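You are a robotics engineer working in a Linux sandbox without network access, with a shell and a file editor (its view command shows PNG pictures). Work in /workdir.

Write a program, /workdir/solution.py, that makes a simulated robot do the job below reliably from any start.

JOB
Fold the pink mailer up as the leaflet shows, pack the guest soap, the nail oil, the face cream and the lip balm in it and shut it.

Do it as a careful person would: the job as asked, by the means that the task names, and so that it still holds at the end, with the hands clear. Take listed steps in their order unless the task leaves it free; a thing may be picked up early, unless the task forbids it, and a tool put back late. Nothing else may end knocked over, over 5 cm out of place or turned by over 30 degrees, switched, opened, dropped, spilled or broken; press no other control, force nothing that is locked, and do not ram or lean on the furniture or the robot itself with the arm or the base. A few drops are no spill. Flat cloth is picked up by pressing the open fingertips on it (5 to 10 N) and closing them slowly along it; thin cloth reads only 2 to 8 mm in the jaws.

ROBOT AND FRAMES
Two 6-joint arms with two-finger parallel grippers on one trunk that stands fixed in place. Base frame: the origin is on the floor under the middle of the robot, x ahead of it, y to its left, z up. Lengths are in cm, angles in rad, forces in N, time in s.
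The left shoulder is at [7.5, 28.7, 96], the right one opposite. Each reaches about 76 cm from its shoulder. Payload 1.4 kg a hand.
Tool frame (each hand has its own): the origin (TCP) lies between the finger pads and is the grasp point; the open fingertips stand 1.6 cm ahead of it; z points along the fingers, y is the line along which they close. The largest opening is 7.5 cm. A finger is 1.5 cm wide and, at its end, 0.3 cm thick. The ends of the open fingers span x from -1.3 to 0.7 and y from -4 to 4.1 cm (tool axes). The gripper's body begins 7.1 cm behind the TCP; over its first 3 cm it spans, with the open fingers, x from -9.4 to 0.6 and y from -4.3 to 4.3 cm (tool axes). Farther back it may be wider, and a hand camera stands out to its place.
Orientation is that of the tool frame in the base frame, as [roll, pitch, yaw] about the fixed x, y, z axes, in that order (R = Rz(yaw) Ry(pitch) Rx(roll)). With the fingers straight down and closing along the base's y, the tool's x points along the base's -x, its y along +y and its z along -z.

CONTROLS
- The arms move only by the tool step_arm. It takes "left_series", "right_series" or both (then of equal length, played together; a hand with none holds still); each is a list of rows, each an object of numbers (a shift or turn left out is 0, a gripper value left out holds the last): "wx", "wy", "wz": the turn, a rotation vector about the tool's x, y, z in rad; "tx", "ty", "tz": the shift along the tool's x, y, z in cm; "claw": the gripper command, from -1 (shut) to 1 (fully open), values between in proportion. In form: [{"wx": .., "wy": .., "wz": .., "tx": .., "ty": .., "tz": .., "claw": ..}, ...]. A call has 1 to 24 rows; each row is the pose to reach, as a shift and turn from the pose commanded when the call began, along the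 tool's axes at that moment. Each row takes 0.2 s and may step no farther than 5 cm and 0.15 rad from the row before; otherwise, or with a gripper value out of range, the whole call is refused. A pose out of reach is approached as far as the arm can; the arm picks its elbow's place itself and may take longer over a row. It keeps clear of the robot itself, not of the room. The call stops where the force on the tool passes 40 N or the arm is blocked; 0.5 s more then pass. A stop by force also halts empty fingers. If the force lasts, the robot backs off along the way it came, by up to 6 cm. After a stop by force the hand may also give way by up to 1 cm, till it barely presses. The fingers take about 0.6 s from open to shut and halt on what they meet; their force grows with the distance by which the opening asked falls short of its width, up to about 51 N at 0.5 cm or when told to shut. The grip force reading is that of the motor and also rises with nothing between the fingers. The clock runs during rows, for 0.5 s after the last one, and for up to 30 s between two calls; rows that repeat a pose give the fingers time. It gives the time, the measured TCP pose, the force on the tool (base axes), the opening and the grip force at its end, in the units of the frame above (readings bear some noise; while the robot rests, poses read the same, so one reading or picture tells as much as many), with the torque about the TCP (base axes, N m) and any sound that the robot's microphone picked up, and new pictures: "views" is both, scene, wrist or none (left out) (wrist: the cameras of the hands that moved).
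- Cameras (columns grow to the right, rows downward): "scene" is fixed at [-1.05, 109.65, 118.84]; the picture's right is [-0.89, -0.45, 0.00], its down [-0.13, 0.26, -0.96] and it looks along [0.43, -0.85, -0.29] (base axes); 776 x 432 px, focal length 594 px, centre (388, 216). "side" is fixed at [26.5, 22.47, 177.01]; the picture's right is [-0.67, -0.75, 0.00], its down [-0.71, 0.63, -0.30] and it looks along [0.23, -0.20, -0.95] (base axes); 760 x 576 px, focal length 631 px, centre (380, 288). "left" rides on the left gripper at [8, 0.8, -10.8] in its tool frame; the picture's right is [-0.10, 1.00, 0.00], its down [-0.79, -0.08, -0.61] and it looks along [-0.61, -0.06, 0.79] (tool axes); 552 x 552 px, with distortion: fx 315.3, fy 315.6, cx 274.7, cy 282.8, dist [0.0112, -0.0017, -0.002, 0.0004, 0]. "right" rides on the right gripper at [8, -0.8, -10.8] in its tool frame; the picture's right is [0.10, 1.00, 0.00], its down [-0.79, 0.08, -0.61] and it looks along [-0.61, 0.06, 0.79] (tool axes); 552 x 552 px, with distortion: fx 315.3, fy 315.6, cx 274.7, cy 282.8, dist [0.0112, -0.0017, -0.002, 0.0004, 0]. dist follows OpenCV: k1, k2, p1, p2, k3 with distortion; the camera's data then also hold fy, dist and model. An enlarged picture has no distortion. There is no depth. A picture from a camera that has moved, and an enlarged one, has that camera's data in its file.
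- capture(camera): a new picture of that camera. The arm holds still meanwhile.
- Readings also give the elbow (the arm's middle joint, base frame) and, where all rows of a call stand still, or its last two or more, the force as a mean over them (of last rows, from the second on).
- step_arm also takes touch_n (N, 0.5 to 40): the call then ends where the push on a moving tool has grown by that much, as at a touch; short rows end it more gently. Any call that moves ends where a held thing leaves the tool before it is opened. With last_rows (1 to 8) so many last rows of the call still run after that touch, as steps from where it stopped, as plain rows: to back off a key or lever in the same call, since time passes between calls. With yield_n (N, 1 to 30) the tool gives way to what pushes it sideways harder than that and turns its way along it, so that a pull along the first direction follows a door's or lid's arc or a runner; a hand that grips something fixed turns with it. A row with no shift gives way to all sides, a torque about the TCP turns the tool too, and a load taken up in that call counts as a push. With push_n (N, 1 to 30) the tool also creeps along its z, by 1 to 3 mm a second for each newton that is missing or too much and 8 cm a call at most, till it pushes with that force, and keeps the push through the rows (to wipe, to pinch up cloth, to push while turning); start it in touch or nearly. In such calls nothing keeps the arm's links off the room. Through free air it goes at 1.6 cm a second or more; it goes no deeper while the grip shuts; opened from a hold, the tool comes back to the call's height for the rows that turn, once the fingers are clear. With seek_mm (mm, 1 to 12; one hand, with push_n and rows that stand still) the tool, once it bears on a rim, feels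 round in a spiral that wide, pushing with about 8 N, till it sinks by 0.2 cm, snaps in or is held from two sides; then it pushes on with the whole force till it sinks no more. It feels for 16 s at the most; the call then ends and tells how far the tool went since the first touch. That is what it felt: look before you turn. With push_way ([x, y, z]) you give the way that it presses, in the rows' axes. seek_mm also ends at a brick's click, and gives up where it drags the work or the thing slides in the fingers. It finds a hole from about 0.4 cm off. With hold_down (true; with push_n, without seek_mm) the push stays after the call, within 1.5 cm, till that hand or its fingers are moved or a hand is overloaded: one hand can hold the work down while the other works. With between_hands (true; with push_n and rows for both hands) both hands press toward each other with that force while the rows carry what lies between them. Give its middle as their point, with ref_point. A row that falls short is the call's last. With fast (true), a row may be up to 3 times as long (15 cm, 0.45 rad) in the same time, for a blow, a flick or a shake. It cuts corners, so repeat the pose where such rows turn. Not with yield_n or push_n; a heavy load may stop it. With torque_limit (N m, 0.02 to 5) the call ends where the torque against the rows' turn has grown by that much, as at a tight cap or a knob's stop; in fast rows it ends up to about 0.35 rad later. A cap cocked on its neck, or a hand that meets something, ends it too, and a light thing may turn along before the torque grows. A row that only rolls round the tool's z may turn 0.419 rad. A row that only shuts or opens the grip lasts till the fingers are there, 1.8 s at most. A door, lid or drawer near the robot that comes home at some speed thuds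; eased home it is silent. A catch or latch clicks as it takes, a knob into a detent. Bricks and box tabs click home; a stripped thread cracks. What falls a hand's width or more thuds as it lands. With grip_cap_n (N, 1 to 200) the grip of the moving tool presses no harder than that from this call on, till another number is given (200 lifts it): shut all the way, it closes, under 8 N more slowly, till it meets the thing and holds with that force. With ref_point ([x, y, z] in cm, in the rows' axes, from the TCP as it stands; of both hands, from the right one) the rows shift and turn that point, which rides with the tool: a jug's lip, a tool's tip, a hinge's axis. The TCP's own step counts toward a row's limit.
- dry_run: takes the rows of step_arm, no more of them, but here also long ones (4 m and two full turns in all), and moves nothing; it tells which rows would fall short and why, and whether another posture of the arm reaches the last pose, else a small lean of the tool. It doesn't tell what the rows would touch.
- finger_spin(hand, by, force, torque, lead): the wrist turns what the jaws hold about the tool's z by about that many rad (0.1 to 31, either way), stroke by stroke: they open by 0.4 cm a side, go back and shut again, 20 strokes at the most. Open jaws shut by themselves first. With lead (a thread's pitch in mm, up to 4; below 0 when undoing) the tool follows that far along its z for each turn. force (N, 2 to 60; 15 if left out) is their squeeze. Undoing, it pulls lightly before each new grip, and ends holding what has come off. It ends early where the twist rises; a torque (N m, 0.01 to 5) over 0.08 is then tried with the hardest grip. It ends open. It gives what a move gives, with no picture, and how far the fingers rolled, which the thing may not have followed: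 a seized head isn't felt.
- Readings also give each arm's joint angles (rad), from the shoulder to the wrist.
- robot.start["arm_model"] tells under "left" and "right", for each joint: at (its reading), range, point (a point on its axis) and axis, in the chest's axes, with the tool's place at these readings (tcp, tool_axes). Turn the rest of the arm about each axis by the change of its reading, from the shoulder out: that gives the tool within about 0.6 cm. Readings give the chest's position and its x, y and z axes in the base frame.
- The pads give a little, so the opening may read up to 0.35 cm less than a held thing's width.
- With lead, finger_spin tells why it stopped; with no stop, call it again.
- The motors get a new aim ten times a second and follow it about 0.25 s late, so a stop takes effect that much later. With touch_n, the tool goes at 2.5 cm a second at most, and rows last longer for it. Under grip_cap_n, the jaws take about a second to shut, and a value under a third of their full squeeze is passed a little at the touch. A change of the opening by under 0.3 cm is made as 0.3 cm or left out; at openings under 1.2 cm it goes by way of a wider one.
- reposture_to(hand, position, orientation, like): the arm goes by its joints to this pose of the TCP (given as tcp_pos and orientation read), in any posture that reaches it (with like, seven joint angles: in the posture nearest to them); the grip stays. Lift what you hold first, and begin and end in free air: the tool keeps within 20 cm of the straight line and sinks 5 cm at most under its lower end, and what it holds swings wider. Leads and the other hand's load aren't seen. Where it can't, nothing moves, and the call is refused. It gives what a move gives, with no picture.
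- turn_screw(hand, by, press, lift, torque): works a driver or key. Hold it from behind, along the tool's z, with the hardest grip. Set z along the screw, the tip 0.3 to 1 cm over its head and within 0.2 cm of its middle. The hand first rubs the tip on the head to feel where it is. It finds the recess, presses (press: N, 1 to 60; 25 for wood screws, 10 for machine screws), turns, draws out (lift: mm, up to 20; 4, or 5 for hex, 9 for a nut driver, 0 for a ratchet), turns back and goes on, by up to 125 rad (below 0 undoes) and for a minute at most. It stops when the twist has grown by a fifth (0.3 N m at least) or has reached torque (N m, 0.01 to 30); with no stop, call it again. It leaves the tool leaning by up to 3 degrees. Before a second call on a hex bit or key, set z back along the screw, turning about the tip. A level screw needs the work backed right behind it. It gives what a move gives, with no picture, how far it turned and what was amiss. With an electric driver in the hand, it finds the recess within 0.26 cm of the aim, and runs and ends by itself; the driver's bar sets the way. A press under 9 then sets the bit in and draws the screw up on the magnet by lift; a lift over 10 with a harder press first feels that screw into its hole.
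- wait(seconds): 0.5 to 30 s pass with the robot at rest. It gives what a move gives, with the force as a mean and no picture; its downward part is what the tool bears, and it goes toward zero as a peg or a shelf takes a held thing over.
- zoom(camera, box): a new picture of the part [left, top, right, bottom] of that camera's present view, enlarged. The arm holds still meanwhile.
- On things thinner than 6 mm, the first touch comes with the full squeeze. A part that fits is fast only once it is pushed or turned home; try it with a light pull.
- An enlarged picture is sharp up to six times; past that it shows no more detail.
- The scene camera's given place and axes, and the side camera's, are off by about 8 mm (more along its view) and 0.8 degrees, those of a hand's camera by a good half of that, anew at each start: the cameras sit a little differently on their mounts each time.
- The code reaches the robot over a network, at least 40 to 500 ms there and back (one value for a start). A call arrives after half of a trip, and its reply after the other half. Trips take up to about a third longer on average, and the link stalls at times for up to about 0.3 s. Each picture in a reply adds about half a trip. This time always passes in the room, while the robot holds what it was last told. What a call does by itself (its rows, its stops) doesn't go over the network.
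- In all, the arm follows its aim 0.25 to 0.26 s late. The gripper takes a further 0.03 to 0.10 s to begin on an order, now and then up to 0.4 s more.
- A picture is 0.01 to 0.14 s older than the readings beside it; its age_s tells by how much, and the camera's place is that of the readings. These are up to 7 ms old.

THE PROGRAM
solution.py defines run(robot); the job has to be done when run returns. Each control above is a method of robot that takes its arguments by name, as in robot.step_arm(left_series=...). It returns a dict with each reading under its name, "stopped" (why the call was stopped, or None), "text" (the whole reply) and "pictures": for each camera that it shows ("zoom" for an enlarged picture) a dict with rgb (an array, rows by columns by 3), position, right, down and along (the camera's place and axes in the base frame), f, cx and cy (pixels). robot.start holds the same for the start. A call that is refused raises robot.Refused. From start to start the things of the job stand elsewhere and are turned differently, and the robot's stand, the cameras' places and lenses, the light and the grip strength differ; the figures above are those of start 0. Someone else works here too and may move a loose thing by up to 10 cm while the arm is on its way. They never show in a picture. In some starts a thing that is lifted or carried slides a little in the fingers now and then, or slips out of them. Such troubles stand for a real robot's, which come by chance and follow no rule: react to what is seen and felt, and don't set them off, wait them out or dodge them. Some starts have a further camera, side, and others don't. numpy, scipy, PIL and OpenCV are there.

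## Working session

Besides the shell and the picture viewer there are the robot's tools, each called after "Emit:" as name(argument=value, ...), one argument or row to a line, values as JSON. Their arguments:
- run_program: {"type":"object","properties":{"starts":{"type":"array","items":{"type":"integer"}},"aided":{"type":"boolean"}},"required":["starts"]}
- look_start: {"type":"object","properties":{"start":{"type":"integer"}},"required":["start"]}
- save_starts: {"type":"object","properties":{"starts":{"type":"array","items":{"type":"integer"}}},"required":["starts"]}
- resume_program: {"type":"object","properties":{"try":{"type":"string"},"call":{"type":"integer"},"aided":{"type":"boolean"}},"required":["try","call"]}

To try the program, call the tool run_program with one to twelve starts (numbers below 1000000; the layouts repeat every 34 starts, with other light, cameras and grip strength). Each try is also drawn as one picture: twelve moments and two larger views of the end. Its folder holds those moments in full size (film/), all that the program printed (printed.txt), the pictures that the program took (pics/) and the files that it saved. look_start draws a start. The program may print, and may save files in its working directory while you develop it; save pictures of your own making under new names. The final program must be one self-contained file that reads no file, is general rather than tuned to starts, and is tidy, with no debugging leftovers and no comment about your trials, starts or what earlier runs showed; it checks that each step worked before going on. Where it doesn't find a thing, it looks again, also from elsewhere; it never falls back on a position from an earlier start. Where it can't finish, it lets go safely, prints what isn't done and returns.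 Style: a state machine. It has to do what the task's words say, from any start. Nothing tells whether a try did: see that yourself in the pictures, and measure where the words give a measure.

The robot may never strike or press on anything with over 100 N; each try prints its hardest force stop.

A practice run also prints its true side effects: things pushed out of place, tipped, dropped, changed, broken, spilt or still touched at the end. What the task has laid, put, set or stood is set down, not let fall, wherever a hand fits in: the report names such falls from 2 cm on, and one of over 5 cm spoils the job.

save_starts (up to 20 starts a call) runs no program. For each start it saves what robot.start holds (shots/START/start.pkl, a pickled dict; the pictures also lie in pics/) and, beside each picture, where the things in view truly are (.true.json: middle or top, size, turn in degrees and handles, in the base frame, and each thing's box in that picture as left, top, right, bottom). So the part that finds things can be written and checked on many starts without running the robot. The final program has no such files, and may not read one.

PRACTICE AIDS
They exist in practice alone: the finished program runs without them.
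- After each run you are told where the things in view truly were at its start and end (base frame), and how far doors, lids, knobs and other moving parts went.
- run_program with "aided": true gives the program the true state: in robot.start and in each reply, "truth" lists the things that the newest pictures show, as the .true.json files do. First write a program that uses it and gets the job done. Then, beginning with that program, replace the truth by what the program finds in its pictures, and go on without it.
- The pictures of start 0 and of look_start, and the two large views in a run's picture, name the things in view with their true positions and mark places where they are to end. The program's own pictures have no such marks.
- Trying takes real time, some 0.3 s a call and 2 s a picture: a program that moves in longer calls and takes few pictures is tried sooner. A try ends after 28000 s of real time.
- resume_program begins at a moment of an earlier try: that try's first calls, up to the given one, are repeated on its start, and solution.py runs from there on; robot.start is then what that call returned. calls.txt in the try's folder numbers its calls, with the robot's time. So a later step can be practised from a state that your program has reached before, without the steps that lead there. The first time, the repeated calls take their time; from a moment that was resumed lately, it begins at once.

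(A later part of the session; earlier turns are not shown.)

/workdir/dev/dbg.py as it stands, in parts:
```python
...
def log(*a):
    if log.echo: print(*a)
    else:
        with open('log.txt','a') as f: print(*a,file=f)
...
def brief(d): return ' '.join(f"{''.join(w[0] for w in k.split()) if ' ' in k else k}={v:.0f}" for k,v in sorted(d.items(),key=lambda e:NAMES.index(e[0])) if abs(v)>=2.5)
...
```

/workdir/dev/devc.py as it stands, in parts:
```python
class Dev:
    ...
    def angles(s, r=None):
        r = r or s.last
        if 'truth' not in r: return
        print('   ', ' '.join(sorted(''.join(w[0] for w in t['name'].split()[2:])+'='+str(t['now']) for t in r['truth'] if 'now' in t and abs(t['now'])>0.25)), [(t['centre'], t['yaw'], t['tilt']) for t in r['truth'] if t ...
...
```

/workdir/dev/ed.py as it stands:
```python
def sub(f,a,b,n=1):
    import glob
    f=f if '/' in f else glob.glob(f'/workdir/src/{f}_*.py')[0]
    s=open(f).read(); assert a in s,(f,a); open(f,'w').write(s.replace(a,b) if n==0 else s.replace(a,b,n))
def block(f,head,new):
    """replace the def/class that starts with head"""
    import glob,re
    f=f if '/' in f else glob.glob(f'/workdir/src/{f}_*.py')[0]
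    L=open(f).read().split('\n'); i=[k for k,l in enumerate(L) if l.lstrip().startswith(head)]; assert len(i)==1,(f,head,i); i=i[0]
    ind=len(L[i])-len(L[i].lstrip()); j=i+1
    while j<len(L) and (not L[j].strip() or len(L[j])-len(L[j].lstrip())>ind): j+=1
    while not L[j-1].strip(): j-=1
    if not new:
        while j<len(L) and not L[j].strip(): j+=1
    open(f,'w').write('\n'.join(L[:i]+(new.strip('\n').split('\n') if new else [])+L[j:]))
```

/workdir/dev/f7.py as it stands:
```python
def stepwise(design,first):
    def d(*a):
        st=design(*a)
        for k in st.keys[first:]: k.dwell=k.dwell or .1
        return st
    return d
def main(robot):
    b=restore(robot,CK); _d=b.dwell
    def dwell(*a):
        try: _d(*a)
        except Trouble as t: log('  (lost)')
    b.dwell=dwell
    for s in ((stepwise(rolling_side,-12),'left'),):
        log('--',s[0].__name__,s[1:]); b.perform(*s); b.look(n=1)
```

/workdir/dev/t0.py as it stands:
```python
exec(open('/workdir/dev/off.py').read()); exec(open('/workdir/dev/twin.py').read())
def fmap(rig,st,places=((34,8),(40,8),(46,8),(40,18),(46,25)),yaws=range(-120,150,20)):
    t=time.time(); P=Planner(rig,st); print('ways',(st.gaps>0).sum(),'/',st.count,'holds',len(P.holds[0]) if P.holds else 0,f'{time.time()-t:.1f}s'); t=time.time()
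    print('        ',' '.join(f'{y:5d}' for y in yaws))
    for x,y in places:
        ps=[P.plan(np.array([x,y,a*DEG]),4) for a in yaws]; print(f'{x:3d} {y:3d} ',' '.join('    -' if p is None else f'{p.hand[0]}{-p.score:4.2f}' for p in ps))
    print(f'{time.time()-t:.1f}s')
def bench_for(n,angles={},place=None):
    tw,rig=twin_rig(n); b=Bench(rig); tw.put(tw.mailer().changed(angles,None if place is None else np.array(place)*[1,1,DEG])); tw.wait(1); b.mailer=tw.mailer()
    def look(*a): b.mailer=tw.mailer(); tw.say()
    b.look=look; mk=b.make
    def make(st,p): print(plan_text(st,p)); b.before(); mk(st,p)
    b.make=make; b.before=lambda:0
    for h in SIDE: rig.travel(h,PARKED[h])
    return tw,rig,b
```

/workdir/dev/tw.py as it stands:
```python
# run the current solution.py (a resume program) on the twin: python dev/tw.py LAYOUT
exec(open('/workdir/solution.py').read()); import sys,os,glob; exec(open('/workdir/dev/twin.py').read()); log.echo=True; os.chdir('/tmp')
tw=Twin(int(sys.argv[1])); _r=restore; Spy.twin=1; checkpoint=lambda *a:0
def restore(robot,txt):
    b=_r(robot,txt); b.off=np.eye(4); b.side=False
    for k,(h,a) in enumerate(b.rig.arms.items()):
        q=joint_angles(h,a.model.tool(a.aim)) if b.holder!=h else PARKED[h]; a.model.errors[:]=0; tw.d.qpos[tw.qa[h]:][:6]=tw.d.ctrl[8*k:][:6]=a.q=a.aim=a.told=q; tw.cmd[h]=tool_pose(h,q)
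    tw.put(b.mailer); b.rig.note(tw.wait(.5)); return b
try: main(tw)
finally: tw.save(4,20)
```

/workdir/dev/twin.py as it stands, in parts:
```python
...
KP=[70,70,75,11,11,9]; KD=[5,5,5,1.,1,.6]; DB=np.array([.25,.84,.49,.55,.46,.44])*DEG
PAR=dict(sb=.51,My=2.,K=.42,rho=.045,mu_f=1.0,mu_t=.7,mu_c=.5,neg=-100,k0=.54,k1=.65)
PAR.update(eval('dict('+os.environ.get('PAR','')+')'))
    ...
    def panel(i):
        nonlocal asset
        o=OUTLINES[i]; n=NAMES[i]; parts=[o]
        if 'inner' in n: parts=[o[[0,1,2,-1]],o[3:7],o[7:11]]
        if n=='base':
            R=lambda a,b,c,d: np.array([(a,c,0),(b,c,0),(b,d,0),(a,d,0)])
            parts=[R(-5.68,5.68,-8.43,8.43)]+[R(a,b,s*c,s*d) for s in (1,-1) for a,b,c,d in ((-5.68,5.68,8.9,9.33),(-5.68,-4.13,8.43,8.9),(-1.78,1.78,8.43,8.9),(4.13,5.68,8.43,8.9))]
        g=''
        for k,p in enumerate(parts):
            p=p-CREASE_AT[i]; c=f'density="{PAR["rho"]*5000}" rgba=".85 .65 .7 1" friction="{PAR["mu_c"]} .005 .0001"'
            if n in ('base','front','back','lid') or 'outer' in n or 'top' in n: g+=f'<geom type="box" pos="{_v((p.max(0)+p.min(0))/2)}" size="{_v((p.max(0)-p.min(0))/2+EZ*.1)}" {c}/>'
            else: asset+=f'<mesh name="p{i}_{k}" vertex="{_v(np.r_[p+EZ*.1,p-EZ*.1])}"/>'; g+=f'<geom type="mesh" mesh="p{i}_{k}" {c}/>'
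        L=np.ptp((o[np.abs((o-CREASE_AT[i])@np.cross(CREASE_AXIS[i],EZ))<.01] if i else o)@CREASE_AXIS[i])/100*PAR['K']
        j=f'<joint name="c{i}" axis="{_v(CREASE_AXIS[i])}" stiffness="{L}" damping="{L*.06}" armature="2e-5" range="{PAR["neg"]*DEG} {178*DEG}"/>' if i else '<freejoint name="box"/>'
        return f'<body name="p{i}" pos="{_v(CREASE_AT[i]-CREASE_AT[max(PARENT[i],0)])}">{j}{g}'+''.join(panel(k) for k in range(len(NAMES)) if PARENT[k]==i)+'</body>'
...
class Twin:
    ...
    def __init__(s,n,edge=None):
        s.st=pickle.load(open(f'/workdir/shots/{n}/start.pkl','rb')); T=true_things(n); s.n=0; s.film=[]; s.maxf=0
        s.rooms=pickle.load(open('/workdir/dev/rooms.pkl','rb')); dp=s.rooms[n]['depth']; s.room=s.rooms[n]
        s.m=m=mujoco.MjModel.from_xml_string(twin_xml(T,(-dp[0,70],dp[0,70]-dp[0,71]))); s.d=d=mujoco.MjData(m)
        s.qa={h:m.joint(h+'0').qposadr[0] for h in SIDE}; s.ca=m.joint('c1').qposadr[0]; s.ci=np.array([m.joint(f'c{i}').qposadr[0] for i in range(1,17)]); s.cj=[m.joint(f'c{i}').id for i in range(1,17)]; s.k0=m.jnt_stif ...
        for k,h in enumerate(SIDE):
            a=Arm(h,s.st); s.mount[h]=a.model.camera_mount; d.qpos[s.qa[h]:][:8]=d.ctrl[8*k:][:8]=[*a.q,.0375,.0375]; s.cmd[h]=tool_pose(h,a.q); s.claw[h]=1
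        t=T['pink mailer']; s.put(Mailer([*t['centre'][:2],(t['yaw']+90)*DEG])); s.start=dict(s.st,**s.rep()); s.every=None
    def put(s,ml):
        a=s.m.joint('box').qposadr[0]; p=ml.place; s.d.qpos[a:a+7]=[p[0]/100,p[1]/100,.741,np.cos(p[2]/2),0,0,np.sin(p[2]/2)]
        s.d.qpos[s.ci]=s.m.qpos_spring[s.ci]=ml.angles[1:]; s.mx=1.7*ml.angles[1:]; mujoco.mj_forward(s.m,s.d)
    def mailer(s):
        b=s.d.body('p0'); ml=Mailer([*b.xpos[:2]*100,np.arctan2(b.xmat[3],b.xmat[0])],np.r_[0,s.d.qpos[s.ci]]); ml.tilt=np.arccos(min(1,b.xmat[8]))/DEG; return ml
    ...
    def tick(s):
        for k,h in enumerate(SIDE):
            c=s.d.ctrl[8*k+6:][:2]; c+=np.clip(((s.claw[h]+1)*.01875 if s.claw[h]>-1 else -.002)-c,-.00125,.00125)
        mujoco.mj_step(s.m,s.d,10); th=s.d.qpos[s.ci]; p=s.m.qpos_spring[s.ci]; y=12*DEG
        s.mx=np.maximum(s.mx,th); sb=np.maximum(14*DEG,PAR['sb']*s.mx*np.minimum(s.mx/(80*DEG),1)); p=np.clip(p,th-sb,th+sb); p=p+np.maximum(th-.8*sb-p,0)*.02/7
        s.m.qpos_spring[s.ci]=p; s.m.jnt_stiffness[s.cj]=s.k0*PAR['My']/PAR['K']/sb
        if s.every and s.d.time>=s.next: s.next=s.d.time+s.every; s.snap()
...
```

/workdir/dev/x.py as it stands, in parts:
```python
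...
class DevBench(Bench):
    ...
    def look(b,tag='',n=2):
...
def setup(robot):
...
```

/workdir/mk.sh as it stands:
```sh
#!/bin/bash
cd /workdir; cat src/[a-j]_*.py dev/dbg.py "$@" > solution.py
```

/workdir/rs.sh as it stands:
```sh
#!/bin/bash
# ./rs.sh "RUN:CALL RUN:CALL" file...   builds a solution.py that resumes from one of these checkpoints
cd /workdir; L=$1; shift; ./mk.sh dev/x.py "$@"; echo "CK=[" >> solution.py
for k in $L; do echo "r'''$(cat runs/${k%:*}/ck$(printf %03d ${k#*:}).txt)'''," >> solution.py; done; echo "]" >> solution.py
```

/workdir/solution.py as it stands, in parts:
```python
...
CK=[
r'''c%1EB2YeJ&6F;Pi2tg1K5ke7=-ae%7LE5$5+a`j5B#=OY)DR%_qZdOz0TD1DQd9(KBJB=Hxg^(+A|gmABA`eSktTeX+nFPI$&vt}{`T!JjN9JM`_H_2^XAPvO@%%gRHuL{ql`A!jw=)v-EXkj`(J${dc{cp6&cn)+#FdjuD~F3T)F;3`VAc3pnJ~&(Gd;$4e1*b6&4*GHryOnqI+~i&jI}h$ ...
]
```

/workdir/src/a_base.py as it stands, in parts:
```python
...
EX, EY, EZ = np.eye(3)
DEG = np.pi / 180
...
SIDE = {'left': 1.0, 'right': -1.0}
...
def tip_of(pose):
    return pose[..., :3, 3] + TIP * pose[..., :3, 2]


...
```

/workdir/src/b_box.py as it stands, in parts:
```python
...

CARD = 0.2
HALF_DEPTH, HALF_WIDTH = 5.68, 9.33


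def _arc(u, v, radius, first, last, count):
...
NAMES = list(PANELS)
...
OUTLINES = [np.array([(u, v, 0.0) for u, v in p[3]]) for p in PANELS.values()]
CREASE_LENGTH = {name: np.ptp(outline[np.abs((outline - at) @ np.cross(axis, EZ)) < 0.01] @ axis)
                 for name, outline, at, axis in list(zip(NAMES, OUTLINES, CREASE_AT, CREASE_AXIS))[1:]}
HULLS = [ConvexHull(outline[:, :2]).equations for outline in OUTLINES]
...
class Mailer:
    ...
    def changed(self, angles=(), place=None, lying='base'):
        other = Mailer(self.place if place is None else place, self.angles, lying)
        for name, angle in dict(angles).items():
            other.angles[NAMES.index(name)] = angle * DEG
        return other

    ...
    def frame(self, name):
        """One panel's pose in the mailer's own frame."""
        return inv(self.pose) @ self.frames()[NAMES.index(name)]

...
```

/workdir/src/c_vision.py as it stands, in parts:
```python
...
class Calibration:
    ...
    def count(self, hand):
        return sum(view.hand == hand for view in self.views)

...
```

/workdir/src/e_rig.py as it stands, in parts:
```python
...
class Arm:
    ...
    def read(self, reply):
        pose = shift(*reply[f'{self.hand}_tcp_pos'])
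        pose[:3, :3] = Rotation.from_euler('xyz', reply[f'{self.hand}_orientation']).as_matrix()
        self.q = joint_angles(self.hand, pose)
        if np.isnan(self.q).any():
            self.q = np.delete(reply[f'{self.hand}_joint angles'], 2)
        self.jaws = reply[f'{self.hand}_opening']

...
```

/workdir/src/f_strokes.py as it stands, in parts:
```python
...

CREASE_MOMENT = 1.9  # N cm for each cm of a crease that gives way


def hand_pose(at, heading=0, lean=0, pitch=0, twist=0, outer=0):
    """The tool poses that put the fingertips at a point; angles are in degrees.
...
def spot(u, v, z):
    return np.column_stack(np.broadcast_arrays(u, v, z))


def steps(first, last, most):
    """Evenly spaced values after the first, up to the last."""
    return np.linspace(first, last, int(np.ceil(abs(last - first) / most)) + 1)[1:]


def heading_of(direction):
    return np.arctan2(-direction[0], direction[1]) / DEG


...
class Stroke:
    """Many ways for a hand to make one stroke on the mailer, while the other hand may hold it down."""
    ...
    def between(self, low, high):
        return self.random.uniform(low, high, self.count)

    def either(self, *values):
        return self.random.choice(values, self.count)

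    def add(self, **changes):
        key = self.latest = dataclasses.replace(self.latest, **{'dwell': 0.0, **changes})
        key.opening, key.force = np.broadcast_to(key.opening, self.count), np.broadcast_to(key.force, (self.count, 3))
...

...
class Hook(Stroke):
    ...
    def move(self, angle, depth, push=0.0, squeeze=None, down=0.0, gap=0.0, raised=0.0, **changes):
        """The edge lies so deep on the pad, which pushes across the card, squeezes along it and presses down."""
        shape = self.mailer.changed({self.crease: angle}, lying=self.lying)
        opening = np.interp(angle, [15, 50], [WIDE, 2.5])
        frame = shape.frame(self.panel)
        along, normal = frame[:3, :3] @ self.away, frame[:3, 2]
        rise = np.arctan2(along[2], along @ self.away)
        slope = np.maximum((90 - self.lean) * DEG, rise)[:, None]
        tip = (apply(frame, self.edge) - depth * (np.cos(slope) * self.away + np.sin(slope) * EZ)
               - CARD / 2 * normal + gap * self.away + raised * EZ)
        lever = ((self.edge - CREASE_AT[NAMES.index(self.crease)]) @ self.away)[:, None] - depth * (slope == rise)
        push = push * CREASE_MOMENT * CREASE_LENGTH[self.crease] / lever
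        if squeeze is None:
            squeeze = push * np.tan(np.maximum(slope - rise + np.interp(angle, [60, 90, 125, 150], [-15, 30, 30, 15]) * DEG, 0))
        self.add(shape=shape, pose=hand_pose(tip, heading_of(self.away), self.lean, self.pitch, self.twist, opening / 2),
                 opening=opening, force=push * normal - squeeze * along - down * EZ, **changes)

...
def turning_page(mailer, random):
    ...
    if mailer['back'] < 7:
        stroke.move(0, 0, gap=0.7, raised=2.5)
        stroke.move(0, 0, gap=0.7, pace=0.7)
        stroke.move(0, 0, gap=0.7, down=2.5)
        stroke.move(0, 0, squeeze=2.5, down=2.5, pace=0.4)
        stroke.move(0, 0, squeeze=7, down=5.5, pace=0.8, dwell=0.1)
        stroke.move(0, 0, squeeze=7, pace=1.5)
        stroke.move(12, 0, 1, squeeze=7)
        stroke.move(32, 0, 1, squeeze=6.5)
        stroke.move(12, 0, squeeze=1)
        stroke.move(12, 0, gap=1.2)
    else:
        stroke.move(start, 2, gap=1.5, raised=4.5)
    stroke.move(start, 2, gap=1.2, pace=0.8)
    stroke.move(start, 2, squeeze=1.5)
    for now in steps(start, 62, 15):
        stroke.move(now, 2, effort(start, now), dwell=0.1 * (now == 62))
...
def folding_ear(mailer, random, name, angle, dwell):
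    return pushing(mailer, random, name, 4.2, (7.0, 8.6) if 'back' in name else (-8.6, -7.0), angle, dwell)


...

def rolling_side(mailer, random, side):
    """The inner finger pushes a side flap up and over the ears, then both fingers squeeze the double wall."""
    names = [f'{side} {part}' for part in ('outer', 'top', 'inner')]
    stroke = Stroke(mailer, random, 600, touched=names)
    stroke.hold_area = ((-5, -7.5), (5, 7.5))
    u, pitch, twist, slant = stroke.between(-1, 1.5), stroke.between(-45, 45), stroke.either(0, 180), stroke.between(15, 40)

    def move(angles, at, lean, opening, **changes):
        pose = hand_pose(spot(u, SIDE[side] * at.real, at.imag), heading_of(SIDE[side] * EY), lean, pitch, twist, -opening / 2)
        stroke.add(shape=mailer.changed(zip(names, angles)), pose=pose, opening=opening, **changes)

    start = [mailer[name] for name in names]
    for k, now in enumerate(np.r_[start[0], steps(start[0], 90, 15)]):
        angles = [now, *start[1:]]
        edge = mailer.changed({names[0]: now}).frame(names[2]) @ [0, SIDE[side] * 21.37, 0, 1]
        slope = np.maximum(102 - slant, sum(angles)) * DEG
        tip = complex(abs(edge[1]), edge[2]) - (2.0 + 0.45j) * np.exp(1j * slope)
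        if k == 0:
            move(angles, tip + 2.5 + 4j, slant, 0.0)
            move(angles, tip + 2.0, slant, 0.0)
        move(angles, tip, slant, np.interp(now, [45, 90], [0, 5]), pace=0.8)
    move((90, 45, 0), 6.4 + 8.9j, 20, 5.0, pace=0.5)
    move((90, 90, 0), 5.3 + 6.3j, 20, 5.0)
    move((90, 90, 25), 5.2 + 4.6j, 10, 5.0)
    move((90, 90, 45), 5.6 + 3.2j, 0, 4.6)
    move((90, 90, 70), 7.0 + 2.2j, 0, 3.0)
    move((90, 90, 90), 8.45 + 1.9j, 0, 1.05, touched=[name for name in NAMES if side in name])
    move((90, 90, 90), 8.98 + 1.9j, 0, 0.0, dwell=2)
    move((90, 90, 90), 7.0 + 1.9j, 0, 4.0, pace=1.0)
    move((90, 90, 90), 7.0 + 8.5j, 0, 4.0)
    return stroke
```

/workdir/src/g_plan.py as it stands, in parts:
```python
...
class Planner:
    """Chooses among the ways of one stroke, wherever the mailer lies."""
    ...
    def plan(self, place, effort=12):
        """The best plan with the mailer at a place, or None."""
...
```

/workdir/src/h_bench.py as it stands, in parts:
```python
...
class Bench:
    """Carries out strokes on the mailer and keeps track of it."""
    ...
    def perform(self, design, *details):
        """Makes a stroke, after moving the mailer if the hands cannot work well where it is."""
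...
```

View /workdir/pics/sheet.png

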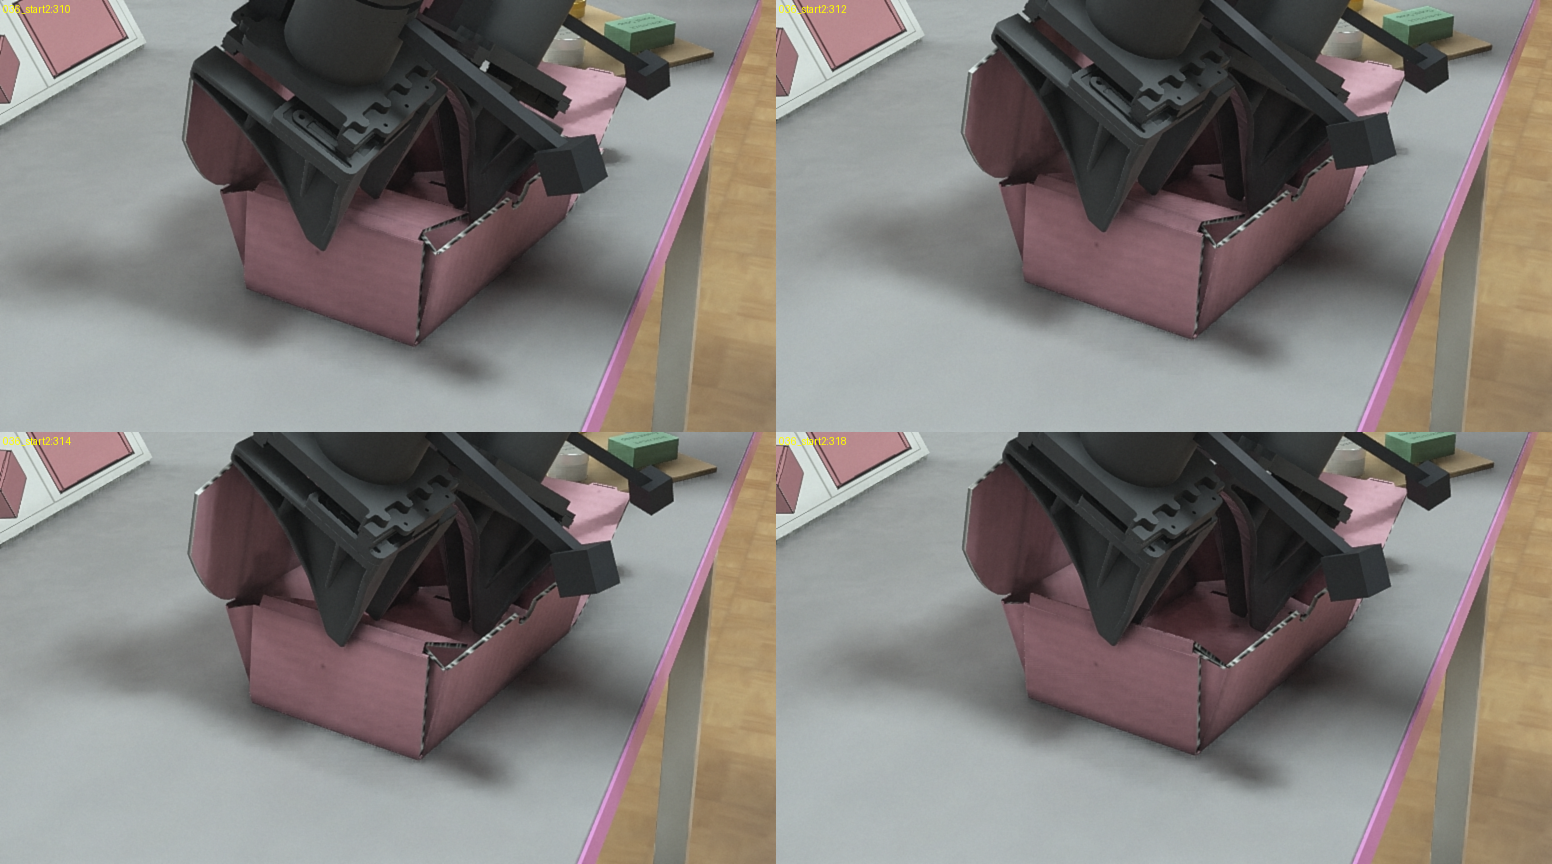

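```bash
cd /workdir && python - <<'E'
exec(open('dev/ed.py').read())
T='/workdir/dev/twin.py'
sub(T,"PAR=dict(sb=.51,My=2.,K=.42,rho=.045,mu_f=1.0,mu_t=.7,mu_c=.5,","PAR=dict(sb=.57,My=1.6,Ms=.62,K=.42,rho=.03,mu_f=1.0,mu_t=.7,mu_c=.6,")
sub(T,"EZ*.1)","EZ*.15)",0); sub(T,"p+EZ*.1,p-EZ*.1]","p+EZ*.15,p-EZ*.15]"); sub(T,",.741,",",.7415,")
sub(T,'{178*DEG}"/>','{(120 if "inner" in n or "top" in n else 178)*DEG}"/>')
sub(T,"s.k0=m.jnt_stiffness[s.cj].copy(); m.dof_frictionloss[m.jnt_dofadr[s.cj]]=s.k0*.1;","s.k0=m.jnt_stiffness[s.cj]/PAR['K']*np.r_[[PAR['My']]*4,[PAR['Ms']]*12]; dof=m.jnt_dofadr[s.cj]; m.dof_frictionloss[dof]=s.k0*.14; m.dof_solimp[dof,:2]=.9995; m.dof_solref[dof]=.004,1; m.jnt_solref[s.cj]=.004,1; m.jnt_solimp[s.cj,:2]=.99;")
sub(T,"s.k0*PAR['My']/PAR['K']/sb","s.k0/sb")
sub(T,"s.d.qpos[s.ci]=s.m.qpos_spring[s.ci]=ml.angles[1:];","s.d.qpos[s.ci]=ml.angles[1:]; s.m.qpos_spring[s.ci]=.9*ml.angles[1:];")
sub('b','CARD = 0.2','CARD = 0.3')
E
./rs.sh "035_start2:30" dev/f7.py && for mu in .5 1; do PAR="mu_c=$mu" timeout 550 python dev/tw.py 4 2>&1 | grep -v 'track\|CHECK' | cut -c1-200 | sed 's/rfe=.*ro=[0-9]*//;s/([^)]*)//' | tail -12|head -10; done
```

```text
      11 l  front=77 back=68 lid=30 lfe=96 lbe=92 lo=81 lt=9 li=7  err [0.1 0.4 0.2] F [ 0.5 -0.8 -0.7] jaw 5.0
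      13 l  front=77 back=68 lid=29 lfe=102 lbe=98 lo=93 lt=24 li=13  err [0.2 0.5 0.4] F [ 0.7 -1.  -1.8] jaw 5.0
      15 l  front=77 back=68 lid=29 lfe=100 lbe=104 lo=92 lt=58 li=22  err [0.3 0.2 0.5] F [ 0.8 -0.4 -2.3] jaw 5.0
      17 l  front=77 back=68 lid=29 lfe=103 lbe=104 lo=93 lt=56 li=52  err [0.4 0.2 0.7] F [ 1.4 -0.3 -3.8] jaw 5.0
      19 l  front=77 back=68 lid=29 lfe=100 lbe=100 lo=92 lt=48 li=79  err [0.6 0.2 1.1] F [ 2.3  0.4 -6. ] jaw 4.6
      21 l  front=77 back=68 lid=29 lfe=90 lbe=89 lo=88 lt=42 li=102  err [ 0.8 -0.4  1.3] F [ 2.7  1.6 -7.6] jaw 3.03
      23 l  front=77 back=69 lid=29 lfe=89 lbe=89 lo=89 lt=42 li=120  err [ 0.9 -0.3  1.5] F [ 3.4  1.6 -9.1] jaw 1.71
      25 l  front=77 back=70 lid=29 lfe=89 lbe=90 lo=89 lt=46 li=120  err [ 0.9 -0.2  1.5] F [ 3.3  1.5 -8.9] jaw 1.49
      28 l  front=78 back=74 lid=29 lfe=89 lbe=89 lo=89 lt=49 li=103  err [ 1.1 -0.4  0.7] F [ 0.2  1.6 -3.1] jaw 4.01
      30 l  front=78 back=71 lid=29 lfe=89 lbe=86 lo=53 lt=39 li=67  err [ 0.1 -0.2  0.1] F [-0.1  0.5 -0.4] jaw 4.0
      11 l  front=77 back=68 lid=30 lfe=96 lbe=92 lo=81 lt=9 li=7  err [0.1 0.4 0.2] F [ 0.5 -0.8 -0.7] jaw 5.0
      13 l  front=77 back=68 lid=29 lfe=102 lbe=98 lo=93 lt=24 li=13  err [0.2 0.5 0.4] F [ 0.8 -1.  -1.8] jaw 5.0
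      15 l  front=77 back=68 lid=29 lfe=100 lbe=102 lo=92 lt=53 li=29  err [0.3 0.2 0.5] F [ 0.8 -0.4 -2.4] jaw 5.0
      17 l  front=77 back=68 lid=29 lfe=101 lbe=103 lo=93 lt=56 li=53  err [0.4 0.2 0.7] F [ 1.4 -0.3 -3.7] jaw 5.0
      19 l  front=77 back=68 lid=29 lfe=100 lbe=100 lo=92 lt=48 li=80  err [0.6 0.1 1.1] F [ 2.2  0.4 -5.8] jaw 4.6
      21 l  front=77 back=68 lid=29 lfe=90 lbe=89 lo=88 lt=42 li=102  err [ 0.8 -0.4  1.3] F [ 2.7  1.6 -7.6] jaw 3.03
      23 l  front=77 back=69 lid=29 lfe=89 lbe=89 lo=89 lt=42 li=120  err [ 0.9 -0.3  1.5] F [ 3.4  1.6 -9. ] jaw 1.71
      25 l  front=77 back=70 lid=29 lfe=89 lbe=90 lo=89 lt=47 li=120  err [ 0.9 -0.2  1.5] F [ 3.3  1.5 -8.8] jaw 1.48
      28 l  front=78 back=74 lid=29 lfe=89 lbe=89 lo=89 lt=49 li=103  err [ 1.1 -0.4  0.7] F [ 0.2  1.6 -3.2] jaw 4.01
      30 l  front=78 back=72 lid=29 lfe=89 lbe=86 lo=53 lt=38 li=67  err [ 0.1 -0.2  0.1] F [-0.1  0.5 -0.4] jaw 4.0
```

```bash
cd /workdir && python - <<'E'
exec(open('dev/ed.py').read())
sub('b',"""CREASE_LENGTH = {name: np.ptp(outline[np.abs((outline - at) @ np.cross(axis, EZ)) < 0.01] @ axis)
""","""CREASE_MOMENT = {name: np.ptp(outline[np.abs((outline - at) @ np.cross(axis, EZ)) < 0.01] @ (axis * YIELD))
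""")
sub('b',"HALF_DEPTH, HALF_WIDTH = 5.68, 9.33\n","HALF_DEPTH, HALF_WIDTH = 5.68, 9.33\nYIELD = np.array([0.7, 1.8, 0])  # N cm at which each cm of a crease along u or v gives way\n")
sub('f',"CREASE_MOMENT = 1.9  # N cm for each cm of a crease that gives way\n\n\n","")
sub('f',"CREASE_MOMENT * CREASE_LENGTH[","CREASE_MOMENT[",0)
block('f','def rolling_side','''
def rolling_side(mailer, random, side):
    """The inner finger pushes a side flap up and over the ears, then both fingers close on the double wall."""
    names, s = [f'{side} {part}' for part in ('outer', 'top', 'inner')], SIDE[side]
    stroke = Stroke(mailer, random, 600, touched=names)
    stroke.hold_area = ((-5, -7.5), (5, 7.5))
    u, pitch, twist, slant = stroke.between(-1, 1.5), stroke.between(-45, 45), stroke.either(0, 180), stroke.between(15, 40)

    def move(angles, push=1.8, opening=5.0, offset=0j, **changes):
        shape, rise = mailer.changed(zip(names, angles)), sum(angles)
        lean = slant * np.interp(rise, [100, 220], [1, 0])
        edge = shape.frame(names[2]) @ [0, s * 21.37, -CARD / 2, 1]
        tip = complex(s * edge[1], edge[2]) + offset - RD * np.exp(1j * np.maximum(90 - lean, rise) * DEG)
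        force = 1j * push * np.exp(1j * rise * DEG)
        pose = hand_pose(spot(u, s * tip.real, tip.imag), heading_of(s * EY), lean, pitch, twist, -opening / 2 - np.interp(rise, [150, 190], [0.3, 0]))
        stroke.add(shape=shape, pose=pose, opening=opening, force=[0, s * force.real, force.imag], **changes)

    start = np.array([mailer[name] for name in names])
    move(start, 0, 0, 2.5 + 3.5j)
    move(start, 0, 0, 2.0)
    for now in np.r_[start[0], steps(start[0], 90, 15)]:
        move((now, *start[1:] + 5 * (now > start[0])), 0.8, np.interp(now, [45, 90], [0, 5]), pace=0.8)
    for angles, push in RP:
        move(angles, push, pace=0.5)
    move((90, 82, 80), RF, 2.8)
    move((90, 90, 90), RF, 1.5, touched=[name for name in NAMES if side in name])
    move((90, 90, 90), 0, 0.9, dwell=2)
    move((90, 90, 90), 0, 4.0, -1.5, pace=1.0)
    move((90, 90, 90), 0, 4.0, -1.5 + 7j)
    return stroke
''')
E
cat > /tmp/r.py <<'E'
exec(open('/workdir/dev/t0.py').read())
RD=1.3; RF=2; RP=[((93,22,8),1.6),((92,45,12),1.8),((88,70,18),2.2),((87,78,35),2.6),((88,78,55),3),((90,80,70),3)]
exec(os.environ.get('X',''))
def trial(k,verbose=0):
    R=np.random.default_rng(k); A={'front':R.uniform(*W),'back':R.uniform(*W),'left front ear':R.uniform(*EA),'left back ear':R.uniform(*EA),'right front ear':90,'right back ear':90,'left outer':29,'right outer':29}
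    tw,rig,b=bench_for(4,A,(40,18,0)); b.mailer.place[:2]+=(e:=R.normal(0,.2,2)); st=rolling_side(b.mailer,R,'left'); p=Planner(rig,st).plan(b.mailer.place); out=[]
    def dwell(hand,pose,*a):
        m=tw.mailer(); out.append(brief({n:m[n] for n in NAMES if 'right' not in n})+str(np.round(tip_of(rig.arms[hand].pose)-tip_of(pose),1)))
    b.dwell=dwell
    if verbose:
        for key in st.keys[-12:]: key.dwell=.1
    Bench.make(b,st,p); print(k,brief(A)[:31],np.round(e[1],2),p.hand[0],'->','\n'.join(out))
W=globals().get('W',(70,85)); EA=globals().get('EA',(80,98))
for k in range(int(sys.argv[1]),int(sys.argv[2])): trial(k,len(sys.argv)>3)
E
cat dev/off.py | head -5; ./mk.sh; time timeout 500 python /tmp/r.py 0 8;  python /tmp/r.py 0 1 v
```

```text
import glob,sys,time
for f in sorted(glob.glob('/workdir/src/[a-j]_*.py'))+['/workdir/dev/dbg.py']: exec(compile(open(f).read(),f,'exec'))
def load_view(f,bal=None):
    d=pickle.load(open(f,'rb')); p=dict(d['pic']); p['rgb']=cv2.imdecode(p['rgb'],-1); b=WhiteBalance(); b.counts=d['counts'].copy()
    o=d['other']; own=d['own'] if 'own' in d else apply(d['pose']@inv(MODELS[d['hand']].camera(d['q'])),arm_balls(MODELS[d['hand']],d['q'],d['jaws']))
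0 front=80 back=74 lfe=81 lbe=80  0.07 l -> front=78 back=76 lfe=89 lbe=90 lo=90 lt=56 li=120[ 0.1 -0.1  0.6]
1 front=78 back=84 lfe=83 lbe=97  0.09 l -> front=79 back=83 lfe=90 lbe=90 lo=90 lt=64 li=116[ 0.1 -0.   0.2]
2 front=74 back=74 lfe=95 lbe=82  0.23 l -> front=75 back=76 lfe=89 lbe=89 lo=89 lt=54 li=119[ 0.1 -0.3  0.7]
3 front=71 back=74 lfe=94 lbe=90  -0.04 l -> front=72 back=74 lfe=89 lbe=89 lo=89 lt=45 li=118[ 0.1 -0.3  1. ]
4 front=84 back=78 lfe=98 lbe=81  -0.0 l -> front=82 back=79 lfe=90 lbe=90 lo=90 lt=63 li=116[0.  0.1 0.3]
5 front=82 back=82 lfe=89 lbe=85  0.02 l -> front=81 back=81 lfe=90 lbe=90 lo=90 lt=76 li=104[-0.   0.1  0.2]
6 front=78 back=75 lfe=87 lbe=87  -0.03 l -> front=78 back=77 lfe=90 lbe=90 lo=90 lt=57 li=119[0.1 0.  0.5]
7 front=79 back=83 lfe=94 lbe=84  -0.2 l -> front=80 back=82 lfe=90 lbe=90 lo=90 lt=69 li=111[0.  0.3 0.2]
0 front=80 back=74 lfe=81 lbe=80  0.07 l -> front=78 back=73 lfe=89 lbe=89 lo=87 lt=9 li=7[-0.  -0.1  0.2]
front=78 back=73 lfe=91 lbe=92 lo=90 lt=23 li=13[-0.  -0.2  0. ]
front=78 back=72 lfe=92 lbe=94 lo=91 lt=45 li=15[-0.  -0.2  0. ]
front=78 back=72 lfe=90 lbe=94 lo=89 lt=56 li=33[-0.1 -0.2 -0.1]
front=78 back=72 lfe=89 lbe=89 lo=87 lt=62 li=56[-0.1  0.2 -0.1]
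front=78 back=73 lfe=89 lbe=89 lo=87 lt=56 li=83[-0.1  0.4 -0. ]
front=78 back=73 lfe=89 lbe=89 lo=88 lt=51 li=101[-0.   0.2  0.2]
front=78 back=74 lfe=89 lbe=89 lo=89 lt=50 li=106[ 0.  -0.4  0.3]
front=78 back=75 lfe=89 lbe=89 lo=89 lt=51 li=117[ 0.1 -0.6  0.6]
front=78 back=77 lfe=89 lbe=90 lo=90 lt=57 li=119[ 0.1 -0.1  0.5]
front=78 back=77 lfe=89 lbe=89 lo=88 lt=53 li=101[ 0.2 -0.5  0.2]
front=78 back=75 lfe=84 lbe=83 lo=52 lt=39 li=64[ 0.1 -0.1  0.1]
real	0m41.138s
user	0m52.638s
sys	0m2.880s
```

```bash
cd /workdir && python - <<'E'
exec(open('dev/ed.py').read())
sub('f',"offset - RD *","offset - 1.3 *")
sub('f',"""    for angles, push in RP:
        move(angles, push, pace=0.5)
    move((90, 82, 80), RF, 2.8)
    move((90, 90, 90), RF, 1.5,""","""    move((93, 22, 8), 1.6, pace=0.5)
    move((92, 45, 12), 1.8)
    move((88, 70, 18), 2.2)
    move((87, 78, 35), 2.6)
    move((88, 78, 55), 3)
    move((90, 80, 70), 3)
    move((90, 82, 80), 2, 2.8)
    move((90, 90, 90), 2, 1.5,""")
sub('f',"def move(angles, push=1.8, opening","def move(angles, push, opening")
sub('f',"gap=0.7","gap=0.35",0)
sub('f',"stroke.move(32, 0, 1, squeeze=6.5)","stroke.move(32, 0, 1, squeeze=6.5, dwell=0.1)")
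sub('f',"(7.0, 8.6) if 'back' in name else (-8.6, -7.0)","(6.8, 7.7) if 'back' in name else (-7.7, -6.8)")
E
cat > dev/f5.py <<'E'
def stepwise(design,first):
    def d(*a):
        st=design(*a)
        for k in st.keys[first:-1]: k.dwell=k.dwell or .1
        return st
    d.__name__=design.__name__; return d
roll=stepwise(rolling_side,-9)
def next_step(m,done):
    ears=[s+e for s in SIDE for e in (' front ear',' back ear')]
    if max(m[e] for e in ears)<40:
        if m['front']<20: return turning_page,
        if m['front']<74: return raising_front,150,20
        if m['back']<70: return raising_back,152,20
    for e in ears:
        if m[e]<70: return folding_ear,e,143,10
    for s in SIDE:
        if m[s+' outer']<15: return tilting,s,60
    for s in ((raising_front,96,1),(raising_back,96,1)):
        if s not in done: return s
    for s in SIDE:
        if (roll,s) not in done: return roll,s
def main(robot):
    b=restore(robot,CK) if 'CK' in globals() else setup(robot); done=[]
    while (s:=next_step(b.mailer,done)) and done.count(s)<(5 if s[0] is turning_page else 2):
        log('--',s[0].__name__,s[1:]); done.append(s)
        try: b.perform(*s)
        except Trouble as t: log('TROUBLE',t)
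        b.look(n=1)
    print(len(done),brief({n:b.mailer[n] for n in NAMES}))
E
cp /tmp/r.py dev/r.py
./rs.sh "013_start4:43" dev/f5.py && time timeout 550 python dev/tw.py 4 2>&1 | grep '^--\|plan\|true\|TROUB\|Err\|File' | cut -c1-150 | tail -50
```

```text
-- turning_page ()
   plan left -0.40 [-8.1,-3.1,0.7] up[-2,0,10] cam[0,10,0] hold [13.2,-9.4,0.7] up[-2,-7,7] cam[-2,-7,-7] 6.1 call 0
56s  true (42.72 14.53 -3.9) front=61 back=37 | est  
-- raising_front (150, 20)
   plan right -0.33 [-8.2,-3.3,4.8] up[-4,-4,8] cam[2,-9,-3] hold [3.8,9.9,0.5] up[-3,0,9] cam[-9,1,-3] 6.6 call 25
95s  true (42.83 14.53 -3.6) front=83 back=37 | est  
-- raising_back (152, 20)
116s  true (35.82 13.85 8.9) front=80 back=34 | est  
   plan left -0.44 [18.2,10.5,6.2] up[1,0,10] cam[0,-10,0] hold [-1.1,-16.6,0.5] up[1,-4,9] cam[-1,9,4] 6.9 call 54
171s  true (35.20 13.71 11.0) front=77 back=75 lid=4 lw=32 | est  
-- folding_ear ('left front ear', 143, 10)
194s  true (38.94 8.63 -8.0) front=75 back=71 lid=4 lw=32 | est  
   plan left -0.18 [-8.0,13.2,0.9] up[-4,8,4] cam[-9,-2,-4] hold [2.1,-2.8,0.7] up[-7,2,7] cam[-7,2,-7] 6.8 call 86
234s  true (38.95 8.63 -8.0) front=74 back=71 lid=3 lfe=87 lw=32 | est  
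-- folding_ear ('left back ear', 143, 10)
   plan left -0.88 [8.2,13.2,1.2] up[-2,9,5] cam[-9,0,-5] hold [-2.3,-9.7,0.5] up[-3,0,10] cam[-9,-1,-3] 5.8 call 100
266s  true (38.92 8.63 -7.9) front=74 back=71 lid=3 lfe=87 lbe=86 lw=32 | est  
-- folding_ear ('right front ear', 143, 10)
286s  true (44.05 14.70 1.0) front=73 back=70 lid=3 lfe=87 lbe=86 lw=32 | est  
   plan right -0.38 [-8.2,-13.2,1.4] up[-3,-7,6] cam[-7,6,3] hold [1.8,1.4,0.6] up[-5,-1,8] cam[-8,-2,-6] 4.0 call 129
TROUBLE the right hand has lost the card
313s  true (44.05 14.70 1.0) front=73 back=70 lid=3 lfe=86 lbe=85 lw=32 | est  
-- folding_ear ('right front ear', 143, 10)
   plan right -0.15 [-7.9,-13.3,1.2] up[-4,-8,5] cam[-9,3,-2] hold [-0.4,2.6,0.5] up[-4,-1,9] cam[-9,-3,-4] 5.0 call 140
344s  true (44.05 14.70 1.0) front=73 back=70 lid=3 lfe=86 lbe=85 lw=32 rfe=87 | est  
-- folding_ear ('right back ear', 143, 10)
   plan right -0.76 [8.3,-13.2,1.3] up[0,-9,5] cam[-9,-1,-3] hold [-1.1,9.1,0.5] up[-3,-1,10] cam[-9,-2,-3] 6.0 call 152
375s  true (44.04 14.70 1.0) front=73 back=70 lid=3 lfe=86 lbe=84 lw=32 rfe=87 rbe=86 | est  
-- tilting ('left', 60)
   plan left -0.00 [-6.6,4.0,3.0] up[-3,0,10] cam[0,10,0] call 165
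401s  true (43.92 14.97 1.7) front=73 back=70 lid=3 lfe=85 lbe=84 lo=37 lw=32 rfe=87 rbe=85 | est  
-- tilting ('right', 60)
   plan right -0.06 [-6.6,-2.9,3.1] up[-3,-2,9] cam[0,-10,-1] call 180
429s  true (43.91 15.04 0.9) front=73 back=70 lid=3 lfe=85 lbe=84 lo=36 lw=32 rfe=86 rbe=85 ro=37 | est  
-- raising_front (96, 1)
   plan right -0.62 [-7.3,-6.9,5.2] up[-4,-3,9] cam[1,-9,-3] hold [1.4,4.6,0.5] up[-1,3,9] cam[-3,9,-3] 2.6 call 194
450s  true (43.91 15.04 0.9) front=77 back=70 lid=3 lfe=85 lbe=84 lo=36 lw=32 rfe=86 rbe=84 ro=37 | est  
-- raising_back (96, 1)
   plan left -0.25 [12.0,10.9,11.9] up[-2,2,10] cam[0,-10,1] hold [0.5,-3.1,0.7] up[-7,0,7] cam[-7,0,-7] 3.2 call 206
480s  true (43.91 15.04 0.9) front=76 back=63 lid=3 lfe=85 lbe=85 lo=36 lw=36 rfe=86 rbe=85 ro=36 | est  
-- rolling_side ('left',)
   plan left -0.61 [-1.0,20.8,6.0] up[-3,6,8] cam[-10,-2,-2] hold [0.2,-5.7,0.6] up[-3,-4,9] cam[-5,-7,-5] 2.6 call 219
512s  true (43.93 15.05 0.8) front=77 back=64 lid=3 lfe=87 lbe=83 lo=53 lt=38 li=67 lw=35 rfe=85 rbe=85 ro=36 | est  
-- rolling_side ('right',)
   plan right -1.53 [0.8,-20.8,6.1] up[-4,-5,7] cam[-9,3,-4] hold [1.5,2.3,0.6] up[0,5,9] cam[0,9,-5] 6.0 call 246
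TROUBLE the right hand has lost the card
545s  true (43.93 15.05 0.8) front=76 back=65 lid=3 lfe=87 lbe=83 lo=52 lt=37 li=66 lw=35 rfe=87 rbe=86 ro=50 rt=40 ri=29 | est  
real	1m35.314s
user	1m52.758s
sys	0m2.814s
```

```bash
cd /workdir && sed -i 's/My=1.6,Ms=.62/My=.75,Ms=.65/' dev/twin.py && sed -i 's/YIELD = np.array(\[0.7, 1.8, 0\])/YIELD = np.array([0.8, 1.1, 0])/' src/b_box.py && ./rs.sh "013_start4:43" dev/f5.py && time timeout 550 python dev/tw.py 4 > /tmp/o.txt 2>&1;  grep '^--\|true\|TROUB\|Err\|File' /tmp/o.txt | cut -c1-150 | tail -40; grep -B2 TROUB /tmp/o.txt | cut -c1-220; ./mk.sh dev/x.py dev/f5.py
```

```text
-- turning_page ()
58s  true (41.58 14.89 -4.4) front=62 back=36 | est  
-- raising_front (150, 20)
98s  true (41.68 14.87 -4.7) front=83 back=35 | est  
-- raising_back (152, 20)
122s  true (36.25 7.99 -10.0) front=81 back=32 | est  
175s  true (36.00 8.11 -10.9) front=79 back=78 lid=15 | est  
-- folding_ear ('left front ear', 143, 10)
211s  true (36.00 8.11 -10.9) front=75 back=78 lid=15 lfe=87 | est  
-- folding_ear ('left back ear', 143, 10)
246s  true (36.00 8.10 -10.9) front=75 back=75 lid=14 lfe=87 lbe=84 | est  
-- folding_ear ('right front ear', 143, 10)
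267s  true (40.95 13.08 11.1) front=73 back=68 lid=14 lfe=86 lbe=84 | est  
299s  true (40.95 13.08 11.1) front=73 back=68 lid=14 lfe=86 lbe=83 rfe=88 | est  
-- folding_ear ('right back ear', 143, 10)
319s  true (41.05 17.68 10.7) front=72 back=66 lid=14 lfe=86 lbe=83 rfe=88 | est  
355s  true (41.05 17.68 10.8) front=72 back=68 lid=14 lfe=85 lbe=82 rfe=87 rbe=86 | est  
-- tilting ('left', 60)
382s  true (40.94 17.79 11.9) front=72 back=68 lid=14 lfe=85 lbe=82 lo=38 rfe=87 rbe=86 | est  
-- tilting ('right', 60)
409s  true (40.99 17.82 11.0) front=72 back=68 lid=14 lfe=85 lbe=82 lo=36 rfe=87 rbe=85 ro=37 | est  
-- raising_front (96, 1)
431s  true (40.99 17.82 11.0) front=76 back=68 lid=14 lfe=85 lbe=82 lo=36 rfe=87 rbe=85 ro=37 | est  
-- raising_back (96, 1)
457s  true (40.99 17.82 11.0) front=75 back=67 lid=14 lfe=85 lbe=82 lo=32 rfe=86 rbe=84 ro=37 | est  
-- rolling_side ('left',)
488s  true (41.00 17.82 11.0) front=78 back=73 lid=14 lfe=87 lbe=84 lo=53 lt=38 li=67 rfe=86 rbe=84 ro=36 | est  
-- rolling_side ('right',)
TROUBLE the right hand has lost the card
521s  true (41.00 17.83 11.0) front=77 back=73 lid=14 lfe=87 lbe=84 lo=50 lt=37 li=66 rfe=88 rbe=86 ro=50 rt=41 ri=25 | est  
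      247 r (41.00 17.82 11.0) front=77 back=73 lid=14 lfe=87 lbe=84 lo=50 lt=37 li=66 rfe=89 rbe=91 ro=87 rt=62 ri=31 err [0.2 0.2 1.6] F [ 1.8  0.3 -6.5] jaw 5.0
      249 r (41.00 17.82 11.0) front=77 back=73 lid=14 lfe=87 lbe=84 lo=50 lt=37 li=66 rfe=88 rbe=87 ro=82 rt=68 ri=37 err [0.2 0.3 2.4] F [ 2.7 -0.6 -8.3] jaw 5.0
TROUBLE the right hand has lost the card
real	1m32.500s
user	1m49.119s
sys	0m2.591s
```

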